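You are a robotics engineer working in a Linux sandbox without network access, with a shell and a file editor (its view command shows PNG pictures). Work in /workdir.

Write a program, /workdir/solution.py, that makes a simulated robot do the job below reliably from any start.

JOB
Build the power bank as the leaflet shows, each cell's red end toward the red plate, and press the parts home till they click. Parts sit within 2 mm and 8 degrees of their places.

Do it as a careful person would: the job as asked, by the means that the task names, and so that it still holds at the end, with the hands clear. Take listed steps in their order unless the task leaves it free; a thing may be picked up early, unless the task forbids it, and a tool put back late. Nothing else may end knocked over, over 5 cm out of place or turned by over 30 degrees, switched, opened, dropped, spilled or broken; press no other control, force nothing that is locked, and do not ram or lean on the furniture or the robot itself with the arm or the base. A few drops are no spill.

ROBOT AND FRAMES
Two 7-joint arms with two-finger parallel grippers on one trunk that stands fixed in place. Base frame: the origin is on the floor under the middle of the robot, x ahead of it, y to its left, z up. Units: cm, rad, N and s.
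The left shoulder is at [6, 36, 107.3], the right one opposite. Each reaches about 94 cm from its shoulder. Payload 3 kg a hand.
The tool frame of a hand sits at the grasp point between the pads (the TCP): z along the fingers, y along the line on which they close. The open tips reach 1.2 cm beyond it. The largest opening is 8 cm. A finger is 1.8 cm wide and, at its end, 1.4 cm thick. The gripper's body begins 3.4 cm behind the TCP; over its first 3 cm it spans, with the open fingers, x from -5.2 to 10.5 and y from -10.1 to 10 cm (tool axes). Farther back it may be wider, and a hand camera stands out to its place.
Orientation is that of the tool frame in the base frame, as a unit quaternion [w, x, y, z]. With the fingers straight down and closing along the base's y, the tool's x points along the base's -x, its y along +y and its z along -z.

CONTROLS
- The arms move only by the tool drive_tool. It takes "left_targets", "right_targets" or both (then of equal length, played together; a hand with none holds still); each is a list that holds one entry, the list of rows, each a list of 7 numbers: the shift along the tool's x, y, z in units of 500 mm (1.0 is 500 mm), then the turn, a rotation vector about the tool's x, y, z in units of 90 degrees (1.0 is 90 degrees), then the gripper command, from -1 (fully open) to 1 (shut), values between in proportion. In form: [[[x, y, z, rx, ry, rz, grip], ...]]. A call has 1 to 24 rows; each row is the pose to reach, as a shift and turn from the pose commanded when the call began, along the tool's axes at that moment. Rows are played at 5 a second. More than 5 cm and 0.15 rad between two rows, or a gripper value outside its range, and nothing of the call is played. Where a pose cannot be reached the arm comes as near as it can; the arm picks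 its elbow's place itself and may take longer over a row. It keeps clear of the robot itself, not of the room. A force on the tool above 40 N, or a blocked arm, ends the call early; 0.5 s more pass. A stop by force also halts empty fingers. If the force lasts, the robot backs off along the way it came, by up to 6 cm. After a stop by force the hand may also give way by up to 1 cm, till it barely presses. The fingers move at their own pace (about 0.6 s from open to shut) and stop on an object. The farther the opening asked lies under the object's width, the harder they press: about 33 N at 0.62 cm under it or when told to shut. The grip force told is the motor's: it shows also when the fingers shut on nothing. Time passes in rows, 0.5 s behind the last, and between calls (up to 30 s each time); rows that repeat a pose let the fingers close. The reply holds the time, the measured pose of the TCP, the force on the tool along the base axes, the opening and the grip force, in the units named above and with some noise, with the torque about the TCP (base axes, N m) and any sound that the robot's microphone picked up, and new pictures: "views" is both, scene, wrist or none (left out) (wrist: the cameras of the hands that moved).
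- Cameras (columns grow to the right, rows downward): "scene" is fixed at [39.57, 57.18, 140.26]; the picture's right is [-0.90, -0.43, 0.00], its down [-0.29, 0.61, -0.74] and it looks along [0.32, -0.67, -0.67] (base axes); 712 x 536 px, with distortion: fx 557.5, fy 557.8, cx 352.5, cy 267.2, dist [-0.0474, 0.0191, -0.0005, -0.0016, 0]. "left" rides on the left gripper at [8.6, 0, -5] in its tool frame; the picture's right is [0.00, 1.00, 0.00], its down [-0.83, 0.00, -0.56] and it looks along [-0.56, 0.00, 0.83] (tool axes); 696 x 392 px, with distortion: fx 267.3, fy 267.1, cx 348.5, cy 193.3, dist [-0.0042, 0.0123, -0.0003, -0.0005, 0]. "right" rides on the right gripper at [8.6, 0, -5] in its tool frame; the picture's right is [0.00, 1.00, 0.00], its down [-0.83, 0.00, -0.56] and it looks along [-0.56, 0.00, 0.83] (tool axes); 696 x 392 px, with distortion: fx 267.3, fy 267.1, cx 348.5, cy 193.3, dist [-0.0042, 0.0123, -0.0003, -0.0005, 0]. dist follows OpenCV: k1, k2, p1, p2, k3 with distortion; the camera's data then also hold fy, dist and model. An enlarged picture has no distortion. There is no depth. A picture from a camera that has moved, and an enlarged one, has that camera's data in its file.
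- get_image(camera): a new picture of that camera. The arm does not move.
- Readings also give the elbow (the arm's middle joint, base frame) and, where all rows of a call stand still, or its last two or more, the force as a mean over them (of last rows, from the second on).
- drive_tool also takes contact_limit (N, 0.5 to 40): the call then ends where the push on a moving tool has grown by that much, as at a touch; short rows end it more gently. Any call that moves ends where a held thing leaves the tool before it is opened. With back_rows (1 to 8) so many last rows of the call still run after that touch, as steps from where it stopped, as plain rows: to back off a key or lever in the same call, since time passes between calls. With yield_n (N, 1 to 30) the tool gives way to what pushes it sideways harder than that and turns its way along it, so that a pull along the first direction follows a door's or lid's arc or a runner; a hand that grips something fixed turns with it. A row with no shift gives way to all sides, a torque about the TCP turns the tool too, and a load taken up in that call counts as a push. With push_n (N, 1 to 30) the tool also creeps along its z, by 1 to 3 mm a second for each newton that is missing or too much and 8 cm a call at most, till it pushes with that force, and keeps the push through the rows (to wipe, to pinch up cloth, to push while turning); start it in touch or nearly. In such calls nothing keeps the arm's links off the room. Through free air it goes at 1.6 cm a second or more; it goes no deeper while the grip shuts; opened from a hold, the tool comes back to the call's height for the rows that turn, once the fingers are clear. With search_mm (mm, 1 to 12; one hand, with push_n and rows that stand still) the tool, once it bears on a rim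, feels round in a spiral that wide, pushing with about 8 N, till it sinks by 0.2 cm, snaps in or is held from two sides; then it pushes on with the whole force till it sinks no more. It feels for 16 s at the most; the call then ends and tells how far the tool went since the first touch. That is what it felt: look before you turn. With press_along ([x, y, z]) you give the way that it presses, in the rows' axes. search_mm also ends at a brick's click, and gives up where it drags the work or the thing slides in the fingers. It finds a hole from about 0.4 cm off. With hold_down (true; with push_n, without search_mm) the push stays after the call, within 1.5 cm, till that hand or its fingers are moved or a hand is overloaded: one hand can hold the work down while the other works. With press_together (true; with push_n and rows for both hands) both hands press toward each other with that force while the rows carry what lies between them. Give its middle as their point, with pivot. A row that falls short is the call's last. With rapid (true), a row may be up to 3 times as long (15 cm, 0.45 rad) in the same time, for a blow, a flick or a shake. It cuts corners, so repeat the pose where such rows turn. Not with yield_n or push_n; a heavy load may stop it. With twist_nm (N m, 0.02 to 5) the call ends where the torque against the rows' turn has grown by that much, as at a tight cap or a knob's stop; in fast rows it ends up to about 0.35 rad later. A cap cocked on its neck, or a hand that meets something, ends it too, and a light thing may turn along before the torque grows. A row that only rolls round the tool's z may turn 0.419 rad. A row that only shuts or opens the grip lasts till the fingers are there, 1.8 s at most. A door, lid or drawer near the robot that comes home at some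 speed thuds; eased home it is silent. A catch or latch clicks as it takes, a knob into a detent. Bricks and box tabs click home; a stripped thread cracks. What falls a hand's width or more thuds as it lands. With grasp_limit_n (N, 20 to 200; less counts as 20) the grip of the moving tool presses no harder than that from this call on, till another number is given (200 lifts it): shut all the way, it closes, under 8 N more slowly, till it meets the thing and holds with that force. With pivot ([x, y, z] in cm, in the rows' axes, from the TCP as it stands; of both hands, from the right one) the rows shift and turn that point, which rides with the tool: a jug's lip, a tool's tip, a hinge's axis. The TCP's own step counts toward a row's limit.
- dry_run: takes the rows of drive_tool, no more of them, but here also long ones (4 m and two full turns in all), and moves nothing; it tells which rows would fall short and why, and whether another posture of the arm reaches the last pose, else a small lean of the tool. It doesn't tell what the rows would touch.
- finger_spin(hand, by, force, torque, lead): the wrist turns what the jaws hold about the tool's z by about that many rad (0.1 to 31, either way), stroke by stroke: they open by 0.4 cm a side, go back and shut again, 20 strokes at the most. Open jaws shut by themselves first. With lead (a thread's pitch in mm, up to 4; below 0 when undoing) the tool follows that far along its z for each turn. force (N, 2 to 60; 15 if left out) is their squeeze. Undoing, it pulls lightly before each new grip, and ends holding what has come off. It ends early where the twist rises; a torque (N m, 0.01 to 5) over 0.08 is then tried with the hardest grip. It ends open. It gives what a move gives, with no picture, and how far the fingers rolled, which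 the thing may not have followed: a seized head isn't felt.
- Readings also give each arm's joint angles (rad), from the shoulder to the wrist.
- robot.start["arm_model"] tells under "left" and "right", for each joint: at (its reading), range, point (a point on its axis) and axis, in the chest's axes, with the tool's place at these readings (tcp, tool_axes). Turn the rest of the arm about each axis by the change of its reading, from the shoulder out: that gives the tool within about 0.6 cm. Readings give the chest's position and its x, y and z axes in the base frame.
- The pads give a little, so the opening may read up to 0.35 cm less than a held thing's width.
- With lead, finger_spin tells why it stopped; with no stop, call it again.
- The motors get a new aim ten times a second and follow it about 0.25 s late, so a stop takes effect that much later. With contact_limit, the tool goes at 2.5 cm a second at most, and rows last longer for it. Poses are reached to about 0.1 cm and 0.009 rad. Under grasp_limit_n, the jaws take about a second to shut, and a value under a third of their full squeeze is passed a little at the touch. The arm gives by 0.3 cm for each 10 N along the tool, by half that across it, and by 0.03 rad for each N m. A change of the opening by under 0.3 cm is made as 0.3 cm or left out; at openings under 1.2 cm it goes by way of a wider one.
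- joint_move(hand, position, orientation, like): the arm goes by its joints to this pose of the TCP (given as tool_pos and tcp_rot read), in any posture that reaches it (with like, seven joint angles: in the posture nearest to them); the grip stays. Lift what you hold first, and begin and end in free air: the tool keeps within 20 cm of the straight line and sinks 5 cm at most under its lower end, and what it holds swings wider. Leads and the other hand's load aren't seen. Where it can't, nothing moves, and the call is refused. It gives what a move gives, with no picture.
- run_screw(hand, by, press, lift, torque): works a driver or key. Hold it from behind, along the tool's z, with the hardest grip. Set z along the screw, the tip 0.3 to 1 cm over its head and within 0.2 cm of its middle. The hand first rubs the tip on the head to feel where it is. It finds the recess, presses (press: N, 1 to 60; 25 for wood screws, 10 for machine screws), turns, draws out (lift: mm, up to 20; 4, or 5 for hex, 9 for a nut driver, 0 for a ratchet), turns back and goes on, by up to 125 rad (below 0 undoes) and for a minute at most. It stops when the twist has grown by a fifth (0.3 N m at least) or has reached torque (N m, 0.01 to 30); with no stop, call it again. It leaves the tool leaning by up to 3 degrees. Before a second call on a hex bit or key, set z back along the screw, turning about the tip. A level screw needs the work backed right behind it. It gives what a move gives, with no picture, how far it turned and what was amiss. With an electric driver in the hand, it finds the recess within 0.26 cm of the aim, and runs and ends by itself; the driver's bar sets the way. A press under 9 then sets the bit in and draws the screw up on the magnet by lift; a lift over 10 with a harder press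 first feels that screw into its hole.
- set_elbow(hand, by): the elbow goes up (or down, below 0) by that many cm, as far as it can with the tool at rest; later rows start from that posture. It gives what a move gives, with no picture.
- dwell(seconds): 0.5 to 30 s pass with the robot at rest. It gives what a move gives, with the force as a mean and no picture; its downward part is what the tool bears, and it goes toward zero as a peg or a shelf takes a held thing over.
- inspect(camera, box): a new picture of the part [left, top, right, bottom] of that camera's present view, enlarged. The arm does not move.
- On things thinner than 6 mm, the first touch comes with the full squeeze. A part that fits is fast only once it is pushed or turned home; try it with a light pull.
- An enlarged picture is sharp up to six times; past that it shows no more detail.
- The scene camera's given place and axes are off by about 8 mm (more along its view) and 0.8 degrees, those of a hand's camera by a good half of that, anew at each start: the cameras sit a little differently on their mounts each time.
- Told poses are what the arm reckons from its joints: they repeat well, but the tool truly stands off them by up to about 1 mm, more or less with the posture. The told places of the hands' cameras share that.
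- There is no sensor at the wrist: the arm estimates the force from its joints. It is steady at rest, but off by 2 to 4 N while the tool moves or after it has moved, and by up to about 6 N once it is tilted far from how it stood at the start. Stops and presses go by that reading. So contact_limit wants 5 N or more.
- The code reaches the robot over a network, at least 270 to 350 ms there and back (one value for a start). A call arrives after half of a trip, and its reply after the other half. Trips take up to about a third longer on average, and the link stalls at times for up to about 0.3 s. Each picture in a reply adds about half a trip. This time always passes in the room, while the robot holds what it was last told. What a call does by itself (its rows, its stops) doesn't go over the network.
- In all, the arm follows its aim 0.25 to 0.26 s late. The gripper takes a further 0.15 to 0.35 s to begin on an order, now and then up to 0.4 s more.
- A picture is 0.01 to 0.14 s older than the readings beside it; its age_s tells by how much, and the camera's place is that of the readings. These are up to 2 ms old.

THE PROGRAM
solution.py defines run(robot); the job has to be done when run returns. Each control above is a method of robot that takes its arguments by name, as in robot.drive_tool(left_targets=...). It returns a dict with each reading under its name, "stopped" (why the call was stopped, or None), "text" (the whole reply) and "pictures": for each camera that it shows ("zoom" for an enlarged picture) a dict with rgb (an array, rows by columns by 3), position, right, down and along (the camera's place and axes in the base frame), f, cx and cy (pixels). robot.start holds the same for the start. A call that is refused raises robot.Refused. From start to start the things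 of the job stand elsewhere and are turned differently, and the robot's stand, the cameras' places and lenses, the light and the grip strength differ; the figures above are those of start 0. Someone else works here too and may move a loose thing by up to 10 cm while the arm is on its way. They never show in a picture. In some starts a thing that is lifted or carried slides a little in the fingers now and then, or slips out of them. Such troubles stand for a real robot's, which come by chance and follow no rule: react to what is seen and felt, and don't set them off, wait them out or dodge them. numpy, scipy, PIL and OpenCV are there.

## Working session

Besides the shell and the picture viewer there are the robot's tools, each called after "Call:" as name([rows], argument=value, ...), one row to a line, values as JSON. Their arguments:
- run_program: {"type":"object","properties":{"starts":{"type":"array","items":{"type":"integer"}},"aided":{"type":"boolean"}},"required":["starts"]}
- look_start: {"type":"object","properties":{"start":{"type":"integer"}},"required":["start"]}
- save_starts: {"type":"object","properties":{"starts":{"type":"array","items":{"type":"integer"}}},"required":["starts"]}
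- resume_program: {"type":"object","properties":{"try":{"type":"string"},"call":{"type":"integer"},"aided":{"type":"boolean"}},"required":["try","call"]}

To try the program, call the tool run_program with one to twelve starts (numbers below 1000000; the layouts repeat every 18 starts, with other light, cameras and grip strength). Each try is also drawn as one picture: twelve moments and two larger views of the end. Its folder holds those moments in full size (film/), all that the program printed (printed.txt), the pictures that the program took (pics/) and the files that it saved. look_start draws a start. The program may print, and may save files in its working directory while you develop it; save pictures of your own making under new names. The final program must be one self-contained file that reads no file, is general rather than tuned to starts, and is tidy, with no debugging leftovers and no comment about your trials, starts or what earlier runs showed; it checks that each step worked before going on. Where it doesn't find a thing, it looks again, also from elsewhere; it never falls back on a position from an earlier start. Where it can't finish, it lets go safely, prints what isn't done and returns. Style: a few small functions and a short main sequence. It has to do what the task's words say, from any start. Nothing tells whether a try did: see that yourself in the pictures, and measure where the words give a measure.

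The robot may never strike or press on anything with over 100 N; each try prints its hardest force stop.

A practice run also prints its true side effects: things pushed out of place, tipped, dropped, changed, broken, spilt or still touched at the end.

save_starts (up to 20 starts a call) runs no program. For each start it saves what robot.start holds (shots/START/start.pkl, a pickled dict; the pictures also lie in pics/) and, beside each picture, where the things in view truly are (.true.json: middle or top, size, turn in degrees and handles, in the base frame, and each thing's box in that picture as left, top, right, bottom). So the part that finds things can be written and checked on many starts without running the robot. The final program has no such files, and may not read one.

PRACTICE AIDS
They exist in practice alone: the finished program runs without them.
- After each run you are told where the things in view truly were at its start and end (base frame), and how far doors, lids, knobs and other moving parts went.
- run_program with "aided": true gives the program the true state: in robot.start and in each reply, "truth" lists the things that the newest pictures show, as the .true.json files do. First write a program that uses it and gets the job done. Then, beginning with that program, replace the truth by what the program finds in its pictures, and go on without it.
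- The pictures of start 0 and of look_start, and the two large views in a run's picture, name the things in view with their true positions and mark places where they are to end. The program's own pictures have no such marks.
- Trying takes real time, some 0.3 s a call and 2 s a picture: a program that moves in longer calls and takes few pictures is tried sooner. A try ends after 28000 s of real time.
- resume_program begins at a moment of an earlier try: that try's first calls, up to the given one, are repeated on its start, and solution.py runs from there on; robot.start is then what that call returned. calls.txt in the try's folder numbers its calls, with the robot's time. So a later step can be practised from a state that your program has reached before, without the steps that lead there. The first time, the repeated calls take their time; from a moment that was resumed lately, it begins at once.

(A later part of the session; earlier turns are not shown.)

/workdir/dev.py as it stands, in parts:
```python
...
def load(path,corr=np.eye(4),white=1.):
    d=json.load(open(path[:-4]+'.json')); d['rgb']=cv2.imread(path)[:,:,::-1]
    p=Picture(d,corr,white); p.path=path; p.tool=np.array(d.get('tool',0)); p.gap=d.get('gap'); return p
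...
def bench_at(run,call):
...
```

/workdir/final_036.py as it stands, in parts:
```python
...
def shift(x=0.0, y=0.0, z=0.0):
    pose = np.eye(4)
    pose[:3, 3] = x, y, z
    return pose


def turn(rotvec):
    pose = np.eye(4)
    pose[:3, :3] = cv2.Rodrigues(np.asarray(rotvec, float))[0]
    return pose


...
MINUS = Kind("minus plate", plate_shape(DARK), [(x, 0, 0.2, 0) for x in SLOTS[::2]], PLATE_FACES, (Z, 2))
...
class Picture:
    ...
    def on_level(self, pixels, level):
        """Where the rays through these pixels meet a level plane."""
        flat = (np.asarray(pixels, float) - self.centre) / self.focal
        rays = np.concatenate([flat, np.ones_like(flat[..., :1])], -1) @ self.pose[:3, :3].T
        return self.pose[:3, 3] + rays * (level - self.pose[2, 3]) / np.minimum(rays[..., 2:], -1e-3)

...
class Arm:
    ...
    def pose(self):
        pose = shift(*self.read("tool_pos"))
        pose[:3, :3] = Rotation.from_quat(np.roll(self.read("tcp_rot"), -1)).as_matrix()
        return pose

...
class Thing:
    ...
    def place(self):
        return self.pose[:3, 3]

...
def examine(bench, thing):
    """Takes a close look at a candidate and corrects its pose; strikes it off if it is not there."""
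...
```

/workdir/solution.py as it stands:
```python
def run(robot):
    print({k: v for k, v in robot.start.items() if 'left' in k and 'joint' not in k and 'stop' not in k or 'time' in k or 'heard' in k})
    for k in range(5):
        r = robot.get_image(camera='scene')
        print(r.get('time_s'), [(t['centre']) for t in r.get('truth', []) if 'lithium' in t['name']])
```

```bash
cd /workdir && cp final_036.py solution.py && cat > t_ex166.py <<'E'
from dev import *
from multiprocessing import Pool
d='runs/036_start166/pics/'
N=[274,276,278,280,283,285,314,316,320,322,325,327,353,356,361,363,365,367,395,397,401,403,405,407,436,438,441,443,446,448,477,479,481,483,486,488,518,523,526,529,534,536]
def one(pair):
    b=bench_at('37_start166',183)
    ps=[load(d+f'{n}_zoom.png') for n in pair]
    c=np.mean([p.on_level([348,195],b.level+.5) for p in ps],0); a=b.arms[int(c[1]<-6)]
    ps=[load(d+f'{n}_zoom.png',a.correction,a.white) for n in pair]
    t=Thing(MINUS,shift(*c[:2],b.level+1.35)@turn(-1.5*Z),.6); b.candidates[MINUS]=[t]; b.look=lambda _:ps
    ok=examine(b,t); return f'{pair} {c.round()} {ok} {t.score:.2f} {t.place.round(1)} up {t.pose[2,:3].round(1)}'
for x in Pool(2).imap(one,list(zip(N[::2],N[1::2]))): print(x)
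E
timeout 570 python3 t_ex166.py
```

```text
(274, 276) [58. 14. 74.] False 0.46 [58.2 14.7 74.6] up [-0.1 -0.   1. ]
(278, 280) [57. 22. 74.] True 0.83 [58.1 20.2 74.8] up [0. 0. 1.]
(283, 285) [ 30. -19.  74.] False 0.31 [ 29.5 -16.2  73.6] up [-1.  0.  0.]
(314, 316) [48.  3. 74.] False 0.55 [48.4  3.7 73.8] up [-1.  0. -0.]
(320, 322) [58. 20. 74.] True 0.74 [58.  20.2 74.8] up [ 0. -0.  1.]
(325, 327) [54.  5. 74.] False 0.55 [55.1  4.1 73.6] up [-1. -0.  0.]
(353, 356) [63.  6. 74.] False 0.44 [61.3  4.7 76.4] up [-1. -0. -0.]
(361, 363) [58. 15. 74.] False 0.42 [59.7 16.3 75.3] up [-1. -0. -0.]
(365, 367) [57. 23. 74.] False 0.43 [57.6 21.9 74. ] up [-1.  -0.  -0.1]
(395, 397) [57. 23. 74.] False 0.46 [57.5 22.8 73.9] up [-1.  0. -0.]
(401, 403) [ 45. -20.  74.] True 0.66 [ 43.6 -21.8  74.6] up [0.3 0.  0.9]
(405, 407) [63.  3. 74.] False 0.43 [60.5  4.3 74. ] up [-1. -0.  0.]
(436, 438) [58. 61. 74.] False 0.46 [58.2 60.  74.4] up [-1.  0. -0.]
(441, 443) [ 30. -20.  74.] False 0.29 [ 30.  -21.9  73.6] up [-1.  0.  0.]
(446, 448) [28. -9. 74.] False 0.41 [ 28.5 -10.8  77.3] up [0.1 0.  1. ]
(477, 479) [57. 14. 74.] False 0.35 [58.2 13.4 73.9] up [-1. -0.  0.]
(481, 483) [74. 52. 74.] False 0.52 [74.3 52.3 73.8] up [-1. -0.  0.]
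(486, 488) [61. -6. 74.] False 0.30 [61.6 -5.3 73.6] up [-1.  0. -0.]
(518, 523) [ 29. -18.  74.] False 0.30 [ 29.9 -20.   73.6] up [-1.  0. -0.]
(526, 529) [ 28. -14.  74.] False 0.36 [ 27.5 -15.9  74.1] up [-1.  -0.  -0.1]
(534, 536) [58. 14. 74.] False 0.47 [58.2 14.4 73.7] up [-1.  0.  0.]
```

```bash
cd /workdir && cat src/g_bench.py && cat src/h_work.py
```

```text
# ---------------------------------------------------------------- the bench

class Bench:
    """What is known of the table, the assembly and the loose parts, and the looks that keep it up to date."""

    def __init__(self, robot):
        self.robot, self.arms = robot, [Arm(robot, "left", 1), Arm(robot, "right", -1)]
        self.level, self.surveys = 74.0, 0  # a usual table's height, till it is measured
        self.case, self.fitted, self.candidates, self.racked, self.tried = None, [], {}, [], []
        self.bare, self.mats, self.ground, self.leaflet = None, None, None, np.zeros((0, 3))

    def assembly(self):
        return [self.case] + [Thing(kind, self.case.pose @ seat) for kind, seat in self.fitted]

    def assembly_shape(self):
        return built(len(self.fitted))

    def missing(self, kind):
        return len(kind.seats) - sum(each is kind for each, _ in self.fitted)

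    def clicked(self):
        """Whether a click was heard since the last part was fitted."""
        return any(arm.clicks for arm in self.arms)

    def note_fitted(self, thing, seat):
        self.candidates[thing.kind].remove(thing)
        self.fitted.append((thing.kind, seat))
        for arm in self.arms:
            arm.clicks = 0

    def loose(self):
        return [thing for kind, things in self.candidates.items() for thing in things[:self.missing(kind)]]

    def others(self, thing):
        return [other for other in self.assembly() + self.loose() if other is not thing]

    def lid_under(self, thing):
        """The lid if the thing lies on it, else None."""
        lids = [other for other in self.others(thing) if other.kind is LID]
        return next((lid for lid in lids if lid.spans(thing.place) and lid.place[2] < thing.place[2]), None)

    def floor_under(self, thing):
        """The least height at which the thing can lie."""
        lid = self.lid_under(thing)
        return lid.place[2] + LID.size[2] / 2 - 0.05 if lid else self.level

    def obstacles(self, thing):
        """Points that the hand has to keep clear of when it moves the thing; it may touch what a flat one lies on."""
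        sunk, on_lid = 0.2 * thing.flat * Z, self.lid_under(thing) is not None
        clouds = [other.cloud - sunk * (on_lid and other.kind is LID) for other in self.others(thing)]
        return np.vstack([self.ground - sunk] + clouds)

    def free_spots(self, thing):
        """Up to three places on bare table where both arms have room to work."""
        room = depth_in(self.bare)
        for other in self.others(thing):
            for point in other.cloud[::97]:
                room = np.minimum(room, np.linalg.norm((PLAN - point)[..., :2], axis=2))
        merit = np.minimum(room, 6) - 0.12 * np.linalg.norm(PLAN - (54, 0, 0), axis=2)
        merit, spots = np.where(room > thing.kind.radius + 1, merit, -np.inf), []
        while len(spots) < 3 and merit.max() > -np.inf:
            spots.append(PLAN[divmod(merit.argmax(), merit.shape[1])])
            merit[np.linalg.norm(PLAN - spots[-1], axis=2) < 10] = -np.inf
        return [spot + self.level * Z for spot in spots]

    def clear_of_leaflet(self, tool):
        return hand_gaps(apply(inverse(tool), self.leaflet), 8).min(initial=1) > 0.1

    def effort(self, arm, tool):
        return arm.strain(tool) if self.clear_of_leaflet(tool) else np.inf

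    def park(self, arm):
        if distance(arm.pose(), arm.home, 10) > 2:
            self.cross(arm, arm.home, rest=0)
        if arm.twist() > 0.3:
            arm.unwind()

    def travel(self, arm, goal, rest=4):
        """Brings an arm to a pose, with the other arm out of its way."""
        for each in self.arms:
            if each is not arm or arm.twist() > 1.1 and arm.read("gripper_force") < 5:
                self.park(each)
        self.cross(arm, goal, rest)

    def cross(self, arm, goal, rest):
        """Moves an arm to a pose by a way that leads over the parts and round the leaflet."""
        start = arm.pose()
        for back in range(0, 16, 2):
            ends = [shift(-back, 0, max(self.level + 7 + back - pose[2, 3], 0)) @ pose for pose in (start, goal)]
            if all(map(self.clear_of_leaflet, arm.line(*ends))):
                break
        legs = [leg for leg in itertools.pairwise([start, *ends, goal]) if distance(*leg, 10) > 1e-6]
        step = 2.5 if arm.read("gripper_force") > 5 else 4.5
        arm.follow([pose for leg in legs for pose in arm.line(*leg, step)], rest)

    def overview(self):
        """Pictures of the whole table, from other places each time."""
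        pictures, self.surveys = [], self.surveys + 1
        ahead, aside = 4 * np.sin(np.array([2.0, 1.3]) * (self.surveys - 2))
        for arm, (x, slant) in itertools.product(self.arms, ((52, 0.18), (76, 0.38))):
            self.travel(arm, looking_at((x + ahead, (19 + aside) * arm.side, self.level), 39, 0, slant))
            arm.lens.pose = arm.pose() @ MOUNT
            pictures.append(arm.photo(arm.lens.on_level([[100, 10], [596, 280]], self.level), 2.5))
        return pictures

    def find_case(self, pictures, area):
        """Finds the case with what is fitted so far, and maybe the next part: where it was, else near there."""
        if self.case:
            pictures = sorted(pictures, key=lambda picture: -picture.shows(around(self.case.cloud, 8)).mean())[:2]
            area = area & (np.linalg.norm((PLAN - self.case.place)[..., :2], axis=2) < 12)
        for count in (len(self.fitted), len(self.fitted) + 1):
            kind = Kind("assembly", built(count), [], [])
            rise = shift(z=(kind.size[2] - CASE.size[2]) / 2)
            unmoved = (match([each], kind, self.case.pose @ rise, LEVEL) for each in pictures if self.case)
            elsewhere = (thing for each in pictures for thing in search(each.fresh(), kind, self.level, area))
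            if found := distinct(unmoved, 0.55) or distinct(elsewhere):
                self.case = Thing(CASE, self.levelled(found[0].pose), found[0].score)
                return
        if not self.case:
            raise Trouble("the case was not found")

    def calibrate(self):
        """Finds how each hand camera sits on its mount and tints its pictures, with the case as the target."""
        pictures, self.case = self.overview(), None
        self.find_case(pictures, self.map_table(pictures))
        for arm in self.arms[::-1]:
            pictures = []
            for away in (36, 20):
                self.travel(*self.viewpoints([arm], self.case.place, away, [0.0])[0], rest=6)
                pictures.insert(0, arm.photo(np.vstack([self.case.cloud + 1.5 * k for k in SIGNS])))
            arm.grip(2.5)
            opening = arm.grip(2.5)
            fingers = arm.photo(apply(arm.pose(), finger_shape(opening).cloud()))
            arm.opening = 8.0
            arm.correction, self.case = fit_camera(fingers, arm.pose(), opening, pictures, self.case)
            if self.case.score < 0.45:
                raise Trouble(f"the {arm.name} camera could not be calibrated")
            pixels = pictures[0].project(apply(self.case.pose, paint(WHITE, 16, 3, -0.1).cloud()))
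            floor = pictures[0].sample(pictures[0].rgb, pixels)
            arm.white = arm.white * np.median(floor / floor.mean(1, keepdims=True), 0)
        self.level = self.case.place[2] - CASE.size[2] / 2

    def survey(self):
        """Maps the table and finds the assembly and all parts that are still to be fitted."""
        pictures, before = self.overview(), self.case
        area = self.map_table(pictures)
        self.find_case(pictures, area)
        for picture, thing in itertools.product(pictures, self.assembly()[1:]):
            picture.blank(thing)
        for rack in [] if self.racked else self.find(RACK, pictures, area, [])[:1]:
            self.racked = [Thing(kind, rack.pose @ shift(x), 0.8) for kind, x in zip((MINUS, PLUS, MINUS), RACK_SLOTS)]
        inside = [Thing(thing.kind, self.case.pose @ inverse(before.pose) @ thing.pose, 0.7)
                  for thing in self.loose() if before.spans(thing.place)]
        for kind in sorted(filter(self.missing, STEPS), key=lambda kind: -kind.radius):
            self.candidates[kind] = self.find(kind, pictures, area, self.racked + inside)

    def find(self, kind, pictures, area, expected):
        """Candidates for a kind, the likeliest first; less likely places are searched only while too few are found."""
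        found = [self.weighed(thing) for thing in expected if thing.kind is kind]
        on_case = (abs(apply(inverse(self.case.pose), PLAN))[..., :2] < CASE.size[:2] / 2 + 0.5).all(2)
        usual, crowded = STANDS.get(kind, 0), self.mats | on_case
        passes = [(~crowded, usual, 0, 0.75), (crowded, usual, 0.1, 0.75), (area, 0.5 * (not usual), 0.1, 0.6),
                  (on_case, 2.2, 0.15, 0.6)]
        for part, height, handicap, good in passes:
            if len(distinct(found, good)) < max(self.missing(kind), 1):
                found += [self.weighed(thing, handicap) for each in pictures
                          for thing in search(each, kind, self.level + height, area & part)]
        return distinct(found, 0.3)

    def weighed(self, thing, handicap=0.0):
        """The candidate with a lower score if it lies within a larger part, or where one has been tried before."""
        within = any(other.score > 0.6 and other.kind.radius > thing.kind.radius and other.spans(thing.place)
                     for other in self.loose())
        tries = sum(other.kind is thing.kind and np.linalg.norm(other.place - thing.place) < 1 for other in self.tried)
        return Thing(thing.kind, thing.pose, 0.3 + (thing.score - handicap - 0.22 * within - 0.3) / (1 + tries))

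    def map_table(self, pictures):
        """Notes where the table is bare and how high mats and leaflet stand; gives the area in which parts can lie."""
        self.bare = np.any([bare_table(picture, self.level) for picture in pictures], 0)
        white = np.any([on_plan(picture, picture.colours[WHITE], self.level) for picture in pictures], 0)
        foot, length = leaflet_foot(self.bare, white)
        behind, along, _ = np.moveaxis(apply(inverse(foot), PLAN), 2, 0) * (length > 20)  # else it is a mat's edge
        leaflet = (0 < behind) & (behind < 14) & (abs(along) < length / 2 + 1)
        self.mats = ~self.bare & (depth_in(depth_in(~opened(self.bare, 1)) < 4.5) < 6)
        ground = PLAN + (self.level + np.where(leaflet, 1.9 * behind, 0.4 * self.mats))[..., None] * Z
        self.ground, self.leaflet = ground.reshape(-1, 3), ground[::4, ::4][leaflet[::4, ::4]]
        outline = cv2.convexHull(cv2.findNonZero(opened(self.bare, 1).astype(np.uint8)))
        table = cv2.fillConvexPoly(np.zeros(behind.shape, np.uint8), outline, 1) > 0
        return table & ~self.bare & ~((behind > 0) & (abs(along) < length / 2 + 1 + behind / 2))

    def viewpoints(self, arms, point, away, sides=(-0.8, 0.8)):
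        """The first of the arms that can look at the point, with easy poses to do so from about these sides."""
        turns, slants = np.reshape(np.meshgrid(spread(2 * PI, 0.2), (0.45, 0.6, 0.8, 0.95)), (2, -1))
        for least, arm in itertools.product((25, 1), arms):
            yaws = heading(point - arm.shoulder) + turns
            tools = np.array([looking_at(point, away, yaw, slant) for yaw, slant in zip(yaws, slants)])
            costs, chosen = [self.effort(arm, tool) for tool in tools] + 4 * abs(slants - 0.6), []
            if np.isfinite(costs).sum() > least:
                for side in sides:
                    chosen.append((costs + abs(turns - side - 0.7 * np.sin(2 * self.surveys - 4))).argmin())
                    costs = costs + 20 * np.maximum(1 - abs(turns - turns[chosen[-1]]), 0)
                yaw = arm.numbers(arm.pose())[6]
                return [(arm, tool) for tool in sorted(tools[chosen], key=lambda tool: abs(arm.numbers(tool)[6] - yaw))]
        raise Trouble("no camera can get near enough")

    def look(self, thing):
        """Two close pictures of a thing from different sides."""
        arms = sorted(self.arms, key=lambda arm: np.linalg.norm(thing.place - arm.shoulder)
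                      + 0.3 * distance(arm.pose(), thing.pose, 0))
        pictures = []
        for arm, tool in self.viewpoints(arms, thing.place, 16 + thing.kind.radius / 2):
            arm.opening = 8.0
            self.travel(arm, tool)
            pictures.append(arm.photo(around(thing.cloud, 2.5)))
        return pictures

    def case_in(self, picture, with_next=False):
        """The case's pose by a close picture of the assembly."""
        shape = built(len(self.fitted) + with_next)
        pose = locate(picture, shape, self.levelled(self.case.pose), (0.2, 0.2, 0.04, 0.005, 0.005, 0.03))
        if edge_support(picture, shape, pose) < 0.42:
            raise CaseMoved("the case is not where it was")
        return pose

    def look_for_case(self, arm):
        self.travel(*self.viewpoints([arm], self.case.place, 36, [0.0])[0])
        self.find_case([arm.photo(around(self.case.cloud, 11), 2.5)], True)

    def levelled(self, pose):
        """The nearest pose at which the case stands on the table."""
        return shift(*pose[:2, 3], self.level + CASE.size[2] / 2) @ turn(heading(pose[:3, 0]) * Z)


def around(points, margin):
    return np.vstack([points[::7] + margin * k * axis for k in SIGNS for axis in (X, Y)])


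# ---------------------------------------------------------------- handling

def convincing(thing, least):
    """Whether a match in close pictures can be trusted; the glossy window often does not show its colour."""
    return thing.score > (0.55 * least if thing.kind is WINDOW else least)


def examine(bench, thing):
    """Takes a close look at a candidate and corrects its pose; strikes it off if it is not there."""
    bench.tried.append(copy.copy(thing))
    pictures, kind = bench.look(thing), thing.kind
    foot, as_seen = thing.place * (1, 1, 0) + bench.level * Z, shift(*-thing.place) @ thing.pose
    best = identify(pictures, kind, thing.place, 1.0, [as_seen], bench.assembly())
    for height in dict.fromkeys((STANDS.get(kind, 0), 0.4, 0, 1.1, 2, 2.6)):
        for views in (pictures, pictures[::-1]):
            best = max(best, identify(views, kind, foot + height * Z, 2.0, known=bench.assembly()))
        if best.score > 0.65:
            break
    for _ in range(2):
        best = max(best, *(resting(pictures, kind, pose, 0.15) for pose in nearby(best.pose)))
    thing.pose, thing.score = right_way_round(pictures, best) if kind is METER else best.pose, best.score
    thing.pose = shift(z=max(bench.floor_under(thing) - thing.underside, 0)) @ thing.pose
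    phantom = (shows_through(picture, thing, bench.assembly_shape(), bench.case.pose) for picture in pictures)
    if not convincing(thing, 0.55) or all(phantom):
        bench.candidates[kind].remove(thing)
    return thing in bench.candidates[kind]


def next_thing(bench, kind, seat):
    """The part to take next: one of that kind, unless another lies in it or in the case."""
    for _ in range(3):
        things = [thing for thing in bench.loose() if thing.kind is kind]
        things = sorted(things, key=lambda thing: min(distance(thing.pose, bench.case.pose @ seat, 0), 6))[:1]
        strays = [other for under in [bench.case] + things for other in bench.loose()
                  if other.kind is not kind and other.kind.radius < under.kind.radius and under.spans(other.place)]
        for thing in (strays + things)[:1]:
            if examine(bench, thing):
                return thing
    raise Trouble(f"no {kind.name} was found")


def pick(bench, move):
    arm, thing = move.arm, move.thing
    arm.opening = min(move.width + 2.5, 8)
    bench.travel(arm, shift(z=2.5) @ thing.pose @ move.grasp)
    picture = arm.photo(around(thing.cloud, 1))
    for other in bench.others(thing):
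        picture = picture.behind(other.kind.shape, other.pose)
    if picture.shows(thing.cloud[::5]).mean() > 0.5:
        pose = locate(picture, thing.kind.shape, thing.pose, KNOWN)
        if rate(picture, thing.kind.shape, pose) < 0.3:
            arm.shunned.append(arm.pose())
            raise Trouble(f"the {thing.kind.name} is not where it was")
        thing.pose = pose
    arm.opening = move.width + PLAY
    tool = thing.pose @ move.grasp
    arm.move(shift(z=1.8) @ tool, rest=3)
    if all(arm.feel(tool, 0.3) > 0.2 + 0.1 * thing.flat for _ in range(2)):
        arm.shunned.append(tool)
        raise Trouble(f"something is in the way of the {thing.kind.name}")
    if thing.flat and (thing.place[2] < bench.level + 0.85 or bench.lid_under(thing)):
        arm.feel(shift(z=-0.6) @ tool, 0.1)  # a flat thing is taken with the fingertips on the surface
    else:
        arm.settle(tool, 0.09)
    move.grasp = inverse(thing.pose) @ arm.pose()
    arm.grip(0)
    check_hold(move)
    arm.rise(2, 0.6)


def check_hold(move):
    if abs(move.arm.read("finger_gap") - move.width + 0.1) > 0.3:
        raise Trouble(f"the {move.thing.kind.name} is not in the hand")


def sight_held(move):
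    """Measures anew how the part sits in the hand; gives a picture in which it counts as a cover."""
    arm, kind = move.arm, move.thing.kind
    check_hold(move)
    held = Thing(kind, arm.pose() @ inverse(move.grasp))
    picture = arm.photo(np.vstack([around(held.cloud, 0.5), around(apply(move.goal, kind.cloud), 2)]))
    starts = [shift(z=-slide) @ held.pose for slide in np.arange(0, 0.75 * kind.size[2] - 0.15, 0.13)]
    slips = [slip for k in (-2, -1, 1, 2) for slip in (turn(0.1 * k * Y), shift(0.18 * k))]
    starts += [arm.pose() @ slip @ inverse(move.grasp) for slip in slips]
    options = [match([picture], kind, start, IN_HAND, 0.2) for start in starts]
    if max(options).score < 0.2:
        options.append(identify([picture], kind, held.place, 1.0, [shift(*-held.place) @ held.pose]))
    priors = [1 - np.linalg.norm((each.place - held.place)[:2]) / 2 + 0.1 * (each is options[0]) for each in options]
    held = options[np.argmax([each.score * prior for each, prior in zip(options, priors)])]
    if edge_support(picture, kind.shape, held.pose) < 0.4:
        raise Trouble(f"the {kind.name} has slipped")
    if held.score > 0.75 * move.certainty:  # else the part is just hard to make out against the case
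        move.grasp, move.certainty = inverse(held.pose) @ arm.pose(), held.score
    return picture.behind(kind.shape, arm.pose() @ inverse(move.grasp))


def insert(bench, move):
    """Lines the held part up over its seat by sight and lowers it in."""
    arm, seat = move.arm, inverse(bench.case.pose) @ move.goal
    goal = Thing(move.thing.kind, move.goal)
    rim = max(point[2] for thing in bench.assembly() for point in thing.cloud[::3] if goal.spans(point, 0.2))
    entry = max(rim - goal.cloud[:, 2].min(), move.drop) + 0.25

    def tool_at(height, beside=0.0):
        return bench.case.pose @ shift(0, beside, height) @ seat @ move.grasp

    aside = 9 * (goal.kind is LID)  # the lid would hide the case from the camera
    for _ in range(5):
        try:
            lookouts = [tool_at(entry + 2.5, k * aside) for k in SIGNS]
            bench.travel(arm, min(lookouts, key=lambda tool: bench.effort(arm, tool)))
            bench.case.pose = bench.case_in(sight_held(move))
            arm.move(tool_at(entry + 2.5), rest=0)
            arm.move(tool_at(entry), 1.0, rest=4)
            picture = sight_held(move)
            if aside or distance(bench.case_in(picture) @ seat, bench.case.pose @ seat, 2) < 0.3:
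                arm.settle(tool_at(entry))
                if arm.lower(tool_at(move.drop), 0.2 if goal.kind.clicks else 0.09) < 0.3:
                    return arm.settle(tool_at(move.drop), 0.05 if move.drop > 0.15 else 1)
        except CaseMoved:
            bench.look_for_case(next(other for other in bench.arms if other is not arm))
    raise Trouble(f"the {goal.kind.name} does not go into its seat")


def release(move):
    move.arm.grip(move.width + PLAY)
    move.arm.rise(3)


def lay_down(bench, move, goal):
    bench.travel(move.arm, shift(z=1.5) @ goal @ move.grasp, rest=2)
    move.arm.lower(goal @ move.grasp)
    move.thing.pose = goal


def clearing_move(bench, thing):
    """A move that lays the thing on a free spot, or else one of its neighbours."""
    for other in sorted(bench.loose(), key=lambda each: distance(each.pose, thing.pose, 0))[:3]:
        if other is thing or other.spans(thing.place, thing.kind.radius + 4) and examine(bench, other):
            goals = set_downs(other.kind, bench.free_spots(other))
            if move := plan_move(bench.arms, other, goals, bench.obstacles(other), 0.3):
                return move
    raise Trouble(f"there is no room to take the {thing.kind.name}")


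def seating_move(bench, thing, seat, may_drop):
    """A move straight into the seat, or None; where the fingers have no room there, they may let go a little higher."""
    goals, obstacles, drop = seatings(thing.kind, bench.case.pose @ seat), bench.obstacles(thing), thing.kind.drop
    move = plan_move(bench.arms, thing, goals, obstacles, drop)
    return plan_move(bench.arms, thing, goals, obstacles, drop + 0.3) if may_drop and not move else move


def bring(bench, thing, kind, seat, may_drop):
    """Moves a part into the seat if it belongs there and one grasp can do that, else to a free spot; tells which."""
    direct = thing.kind is kind and seating_move(bench, thing, seat, may_drop)
    move = direct or clearing_move(bench, thing)
    pick(bench, move)
    try:
        if direct:
            insert(bench, move)
            thing.pose = bench.case.pose @ seat
        else:
            lay_down(bench, move, shift(z=move.drop + 0.05) @ move.goal)
            check_hold(move)
    except Trouble:
        if abs(move.arm.read("finger_gap") - move.width) < 0.4:
            lay_down(bench, move, move.thing.pose)
        raise
    finally:
        release(move)
    return bool(direct)


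def misfit(thing, pose):
    """How far a thing is from a pose; a clamp's skew counts double, as nothing guides it when it clicks in."""
    lever = min(thing.kind.radius / (1 if thing.kind is CLAMP else 2), 2)
    return min(distance(thing.pose @ twin, pose, lever) for twin in thing.kind.twins)


def offset_from(bench, kind, seat, proud=0.0):
    """How far a part, which may stand that proud, is from the seat by two close pictures; infinite if there is none."""
    pictures = []
    for picture in bench.look(Thing(kind, bench.case.pose @ seat)):
        if kind is LID:  # too little of the case shows under it
            bench.case.pose = bench.case_in(picture, with_next=True)
        else:
            bench.case.pose = bench.case_in(picture.behind(kind.shape, bench.case.pose @ seat))
        pictures.append(picture.behind(bench.assembly_shape(), bench.case.pose))
        pictures[-1].pose = inverse(bench.case.pose) @ picture.pose
    seen = max(match(pictures, kind, pose, FREE, 0.2) for pose in nearby(seat))
    raised = shift(z=np.clip(seen.place[2] - seat[2, 3], 0, proud)) @ seat
    return misfit(seen, raised) if convincing(seen, 0.45) else np.inf


def press_home(bench, kind, seat):
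    """Presses with the shut fingers on the part in the seat, if they meet it at about the right height."""
    top = bench.case.pose @ seat @ shift(z=kind.size[2] / 2 + 1.2)
    ways = [(arm, top @ turn(k * PI / 2 * Z) @ DOWN, k % 2 / 2) for arm in bench.arms for k in range(4)]
    costs = [bench.effort(arm, tool) + 0.05 * distance(arm.pose(), tool, 8) + cost for arm, tool, cost in ways]
    arm, tool, _ = ways[np.argmin(costs)]
    arm.opening = 0.0
    bench.travel(arm, shift(z=2) @ tool, rest=2)
    arm.settle(shift(z=2) @ tool, 0.1)
    arm.feel(shift(z=0.5) @ tool, 0.4)
    if abs(arm.feel(shift(z=-0.7) @ tool, 0.1) - 0.7) < 0.45:
        arm.press(33 if kind.clicks else 25)
    arm.rise(3)


def secure(bench, kind, seat):
    """Presses the part in the seat home, if it lies well; tells whether it then sits in its place."""
    if kind.clicks and not bench.clicked() and offset_from(bench, kind, seat, 0.16) > (0.3 if kind is LID else 0.18):
        return False
    press_home(bench, kind, seat)
    return bench.clicked() >= kind.clicks and offset_from(bench, kind, seat) < (0.4 if kind.clicks else 0.2)


def fit_part(bench, kind, seat):
    """Brings a part of that kind into the seat and secures it there."""
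    for attempt in range(8):
        thing = next_thing(bench, kind, seat)
        lies_there = thing.kind is kind and misfit(thing, bench.case.pose @ seat) < 0.3
        may_stay = lies_there and (attempt % 3 < 2 or bench.clicked())
        if (may_stay or bring(bench, thing, kind, seat, thing.flat or attempt > 1)) and secure(bench, kind, seat):
            return bench.note_fitted(thing, seat)
    raise Trouble(f"the {kind.name} is not in its seat")


def persist(bench, step, *arguments):
    """Does a step; after a trouble it lifts the hands, looks over the table again and tries anew."""
    for attempt in range(8):
        try:
            if attempt and step is fit_part:
                bench.survey()
            return step(bench, *arguments)
        except (Trouble, bench.robot.Refused) as trouble:
            print(f"Trying again: {trouble}")
            for arm in bench.arms:
                arm.rise(max(bench.level + 8 - arm.pose()[2, 3], 0))
                arm.opening = 8.0
    raise Trouble("too many tries")


def run(robot):
    bench = Bench(robot)
    try:
        persist(bench, Bench.calibrate)
        persist(bench, Bench.survey)
        for kind, seat in ORDER:
            persist(bench, fit_part, kind, seat)
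        print("The power bank is built.")
    except Trouble:
        left_over = [f"{bench.missing(kind)} x {kind.name}" for kind in STEPS if bench.missing(kind)]
        print(f"Not done; still to be fitted: {', '.join(left_over)}.")
    for arm in bench.arms:
        with contextlib.suppress(Trouble, robot.Refused):
            bench.park(arm)
```

```bash
cd /workdir && cat src/e_sight.py && cat t_ex166.py && cat build.sh
```

```text
# ---------------------------------------------------------------- finding things

PLAN = np.stack(np.meshgrid(np.arange(22, 102, 0.25), np.arange(-56, 60, 0.25), 0.0, indexing="ij"), -1)[:, :, 0]
LEVEL = (0.5, 0.5, 0.4, 0.03, 0.03, 0.2)  # leeway of a thing that rests on a level
FREE = (0.5, 0.5, 0.5, 0.15, 0.15, 0.2)
KNOWN = (0.2, 0.2, 0.06, 0.02, 0.02, 0.04)
IN_HAND = (0.1, 0.1, 0.03, 0.03, 0.03, 0.03)


@dataclass(eq=False)
class Thing:
    kind: Kind
    pose: np.ndarray
    score: float = 1.0

    def __lt__(self, other):
        return self.score < other.score

    @property
    def place(self):
        return self.pose[:3, 3]

    @property
    def cloud(self):
        return apply(self.pose, self.kind.cloud)

    @property
    def underside(self):
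        """The height of the middle of the face on which it rests."""
        return self.place[2] - self.kind.size[abs(self.pose[2, :3]).argmax()] / 2

    @property
    def flat(self):
        return np.ptp(self.cloud[:, 2]) < 0.6

    def spans(self, point, margin=0.0):
        """Whether the point lies within the thing's outline, seen from above."""
        outline = cv2.convexHull(self.cloud[:, :2].astype(np.float32))
        return cv2.pointPolygonTest(outline, (float(point[0]), float(point[1])), True) > -margin


def match(pictures, kind, pose, leeway, reach=0.3):
    """The thing of that kind that the pictures show near the pose, with its score."""
    poses = refine(pictures, kind.shape, pose, leeway, reach)
    scores = [rate(picture, kind.shape, each) for picture, each in zip(pictures, poses)]
    return Thing(kind, np.mean(poses, 0), np.mean(scores))


def resting(pictures, kind, pose, reach):
    """The match of a thing that should lie in plain view, and is likelier level and upright than not."""
    thing = match(pictures, kind, pose, LEVEL, reach)
    if pictures[1:] and (leaning := match(pictures, kind, pose, FREE, reach)).score > 1.08 * thing.score:
        thing = leaning
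    in_view = np.mean([picture.shows(thing.cloud[::5]) for picture in pictures])
    return Thing(kind, thing.pose, thing.score * min(0.1 + in_view, 1) ** 2 - 0.03 * (1 - thing.pose[2, 2]) ** 2)


def nearby(pose):
    """The pose and six beside it, from which a match may get past a neighbouring edge."""
    return [pose] + [pose @ shift(*0.15 * k * axis) for axis in (X, Y, Z) for k in SIGNS]


def identify(pictures, kind, foot, span, turns=None, known=()):
    """The best match of a thing that rests within span of the point foot and is none of the known things."""
    step = 0.1 if kind.radius < 5 else 0.2
    taken = [each.place for each in known if each.kind is kind]
    guesses = scan(pictures[0], kind.shape, turns or kind.rests, foot, span, step, taken)
    tried, best = [], Thing(kind, shift(*foot), 0.0)
    for score, pose in guesses:
        if len(tried) == 4 * len(pictures) or score < max(0.6, guesses[0][0] - 0.08):
            break
        if all(np.linalg.norm(pose[:3] - (other @ twin)[:3]) > 0.7 for other in tried for twin in kind.twins):
            tried.append(pose)
            thing = resting(pictures[:1], kind, pose, 2.5 * step)
            best = max(best, resting(pictures, kind, thing.pose, 0.35) if pictures[1:] else thing)
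    return best


def shows_through(picture, thing, shape, pose):
    """Whether the picture shows those edges of the shape that the thing would hide if it were there."""
    pose = locate(picture, shape, pose, KNOWN)
    hidden = ~picture.behind(thing.kind.shape, thing.pose).shows(apply(pose, shape.cloud()))
    return edge_support(picture, shape.only(hidden), pose) > 0.6


def right_way_round(pictures, meter):
    """The meter's pose or the reversed one, by whether the end that is seen best bears the digits."""
    picture, pose = max(itertools.product(pictures, (meter.pose, meter.pose @ turn(PI * Y))),
                        key=lambda view: unit(view[0].pose[:3, 3] - meter.place) @ view[1][:3, 2])
    face = np.stack(np.meshgrid(spread(0.8, 0.03), spread(1.6, 0.03), METER.size[2] / 2), -1).reshape(-1, 3)
    pixels = picture.project(apply(locate(picture, METER.shape, pose, KNOWN), face))
    shades = picture.sample(picture.rgb, pixels).mean(1)
    return pose if np.percentile(shades, 15) < 0.6 * np.percentile(shades, 90) else pose @ turn(PI * Y)


def search(picture, kind, level, area):
    """Matches of a kind wherever the picture shows its colours within the area (a mask on the plan)."""
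    colours = [colour for colour in kind.shape.colours() if colour not in (DARK, GREEN)] or [DARK]
    found, span = [], 3.5 if kind.radius < 5 else 7
    while len(found) < 80:
        coloured = on_plan(picture, sum(picture.colours[colour] for colour in colours), level + 0.6)
        spots = PLAN[opened(area & coloured, 0)]
        if not len(spots):
            break
        near = spots[abs(spots - spots[0]).max(1) <= 2 * span - 2]
        centre = np.clip((near.min(0) + near.max(0)) / 2, spots[0] - span + 1, spots[0] + span - 1)
        found.append(identify([picture], kind, centre + level * Z, span))
        if found[-1].score > 0.6:
            picture.blank(found[-1])
        else:
            area = area & (abs(PLAN - centre).max(2) > span - 0.5)
    return found


def distinct(things, least=0.4):
    """The fair ones of these matches, the best first, and only one at a place."""
    kept = []
    for thing in sorted(things, reverse=True):
        if thing.score > least and not any(other.spans(thing.place, 0.3) for other in kept):
            kept.append(thing)
    return kept


def on_plan(picture, mask, level):
    return picture.sample(mask.astype(np.uint8), picture.project(PLAN + level * Z), cv2.BORDER_CONSTANT) > 0


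def bare_table(picture, level):
    """Where on the plan the picture shows the table's own colour."""
    tint = picture.sample(cv2.GaussianBlur(picture.rgb, (0, 0), 1.5), picture.project(PLAN + level * Z))
    tint, green = tint / (tint.sum(2, keepdims=True) + 1), on_plan(picture, picture.colours[GREEN], level)
    return green & (np.linalg.norm(tint - np.median(tint[green], 0), axis=2) < 0.035) if green.any() else green


def opened(mask, radius):
    """The parts of a mask on the plan that are at least twice that wide."""
    return ndimage.binary_opening(mask, np.ones((1 + round(8 * radius), 2 + round(8 * radius))))


def depth_in(mask):
    """For each point of the plan, how far inside the mask it lies."""
    return ndimage.distance_transform_edt(mask) / 4


def leaflet_foot(bare, white):
    """The longest line at which the bare table ends at something white: a frame on its middle, and its length."""
    goes_on = np.mean([np.roll(bare, -rows, 0) for rows in range(8, 48, 2)], 0) > 0.35
    points = np.vstack([PLAN[np.roll(bare, 5, 0) & white & ~np.roll(white, 1, 0) & ~goes_on], PLAN[-1, -1]])
    best = np.zeros((0, 3)), 0.0
    for angle in spread(1.4, 0.01):
        local = apply(turn(-angle * Z), points)
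        on_line = abs(local[::4, None, 0] - local[:, 0]) < 0.3
        best = max(best, (local[on_line[on_line.sum(1).argmax()]], angle), key=lambda line: len(line[0]))
    local, angle = best
    local = local[np.argsort(local[:, 1])]
    local = max(np.split(local, np.flatnonzero(np.diff(local[:, 1]) > 5) + 1), key=len)
    return turn(angle * Z) @ shift(local[:, 0].mean() - 0.7, (local[0, 1] + local[-1, 1]) / 2), np.ptp(local[:, 1])


def fit_camera(fingers, tool, opening, pictures, case):
    """The camera's offset from its told pose, from a picture of the fingers and two of the case; also the case."""
    shape, upright, fingers.cover = finger_shape(opening), shift(*-tool[:3, 3]) @ tool, join([])
    levels = [shift(z=z) @ upright for z in sorted(spread(3, 0.2), key=abs)]
    guesses = scan(fingers, shape, levels, tool[:3, 3], 1.6, 0.08)
    seen = max((refine([fingers], shape, pose, (1, 1, 1, 1e-4, 1e-4, 1e-4))[0] for _, pose in guesses[:5]),
               key=lambda pose: rate(fingers, shape, pose))
    offset = (inverse(fingers.told) @ tool @ inverse(seen) @ fingers.pose)[:3, 3]
    for picture in pictures:
        picture.pose = picture.told @ shift(*offset)
    case = identify(pictures[:1], CASE, case.place - 0.4 * Z, 4).pose

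    def poses(numbers):
        placed = tool, nudged(case, numbers[6:]), shift(*numbers[12:]) @ nudged(case, numbers[6:])
        correction = nudged(np.eye(4), numbers)
        return [inverse(each.told @ correction) @ pose for each, pose in zip([fingers] + pictures, placed)]

    views = [(fingers, shape)] + [(picture, CASE.shape) for picture in pictures]
    leeway = [1] * 3 + [0.01] * 3 + [1] * 3 + [1e-3, 1e-3, 0.1] + [0.03] * 3
    case = shift(*case[:3, 3]) @ turn(heading(case[:3, 0]) * Z)
    numbers = align(views, poses, leeway, (12, 10, 8, 6, 4, 3, 2, 2), np.r_[offset, np.zeros(12)])
    score = min(rate(picture, shape, picture.pose @ pose) for (picture, shape), pose in zip(views, poses(numbers)))
    return nudged(np.eye(4), numbers), Thing(CASE, nudged(case, numbers[6:]), score)
from dev import *
from multiprocessing import Pool
d='runs/036_start166/pics/'
N=[274,276,278,280,283,285,314,316,320,322,325,327,353,356,361,363,365,367,395,397,401,403,405,407,436,438,441,443,446,448,477,479,481,483,486,488,518,523,526,529,534,536]
def one(pair):
    b=bench_at('37_start166',183)
    ps=[load(d+f'{n}_zoom.png') for n in pair]
    c=np.mean([p.on_level([348,195],b.level+.5) for p in ps],0); a=b.arms[int(c[1]<-6)]
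    ps=[load(d+f'{n}_zoom.png',a.correction,a.white) for n in pair]
    t=Thing(MINUS,shift(*c[:2],b.level+1.35)@turn(-1.5*Z),.6); b.candidates[MINUS]=[t]; b.look=lambda _:ps
    ok=examine(b,t); return f'{pair} {c.round()} {ok} {t.score:.2f} {t.place.round(1)} up {t.pose[2,:3].round(1)}'
for x in Pool(2).imap(one,list(zip(N[::2],N[1::2]))): print(x)
#!/bin/bash
# build.sh [final | STOP LIMIT]
cd /workdir
if [ "$1" = final ]; then cat src/[a-z]_*.py > solution.py; else (cat src/[a-z]_*.py devtail.py; echo "STOP=${1:-99}; LIMIT=${2:-1500}; RESUME='$3'"; cat <<'X'
import builtins
def print(*a,**k):
    with open('log.txt','a') as f: builtins.print(*a,file=f)
    if 'END' in ' '.join(map(str,a)): builtins.print(*a)
X
) > solution.py; fi
python3 -c "import solution" && wc -l solution.py
```

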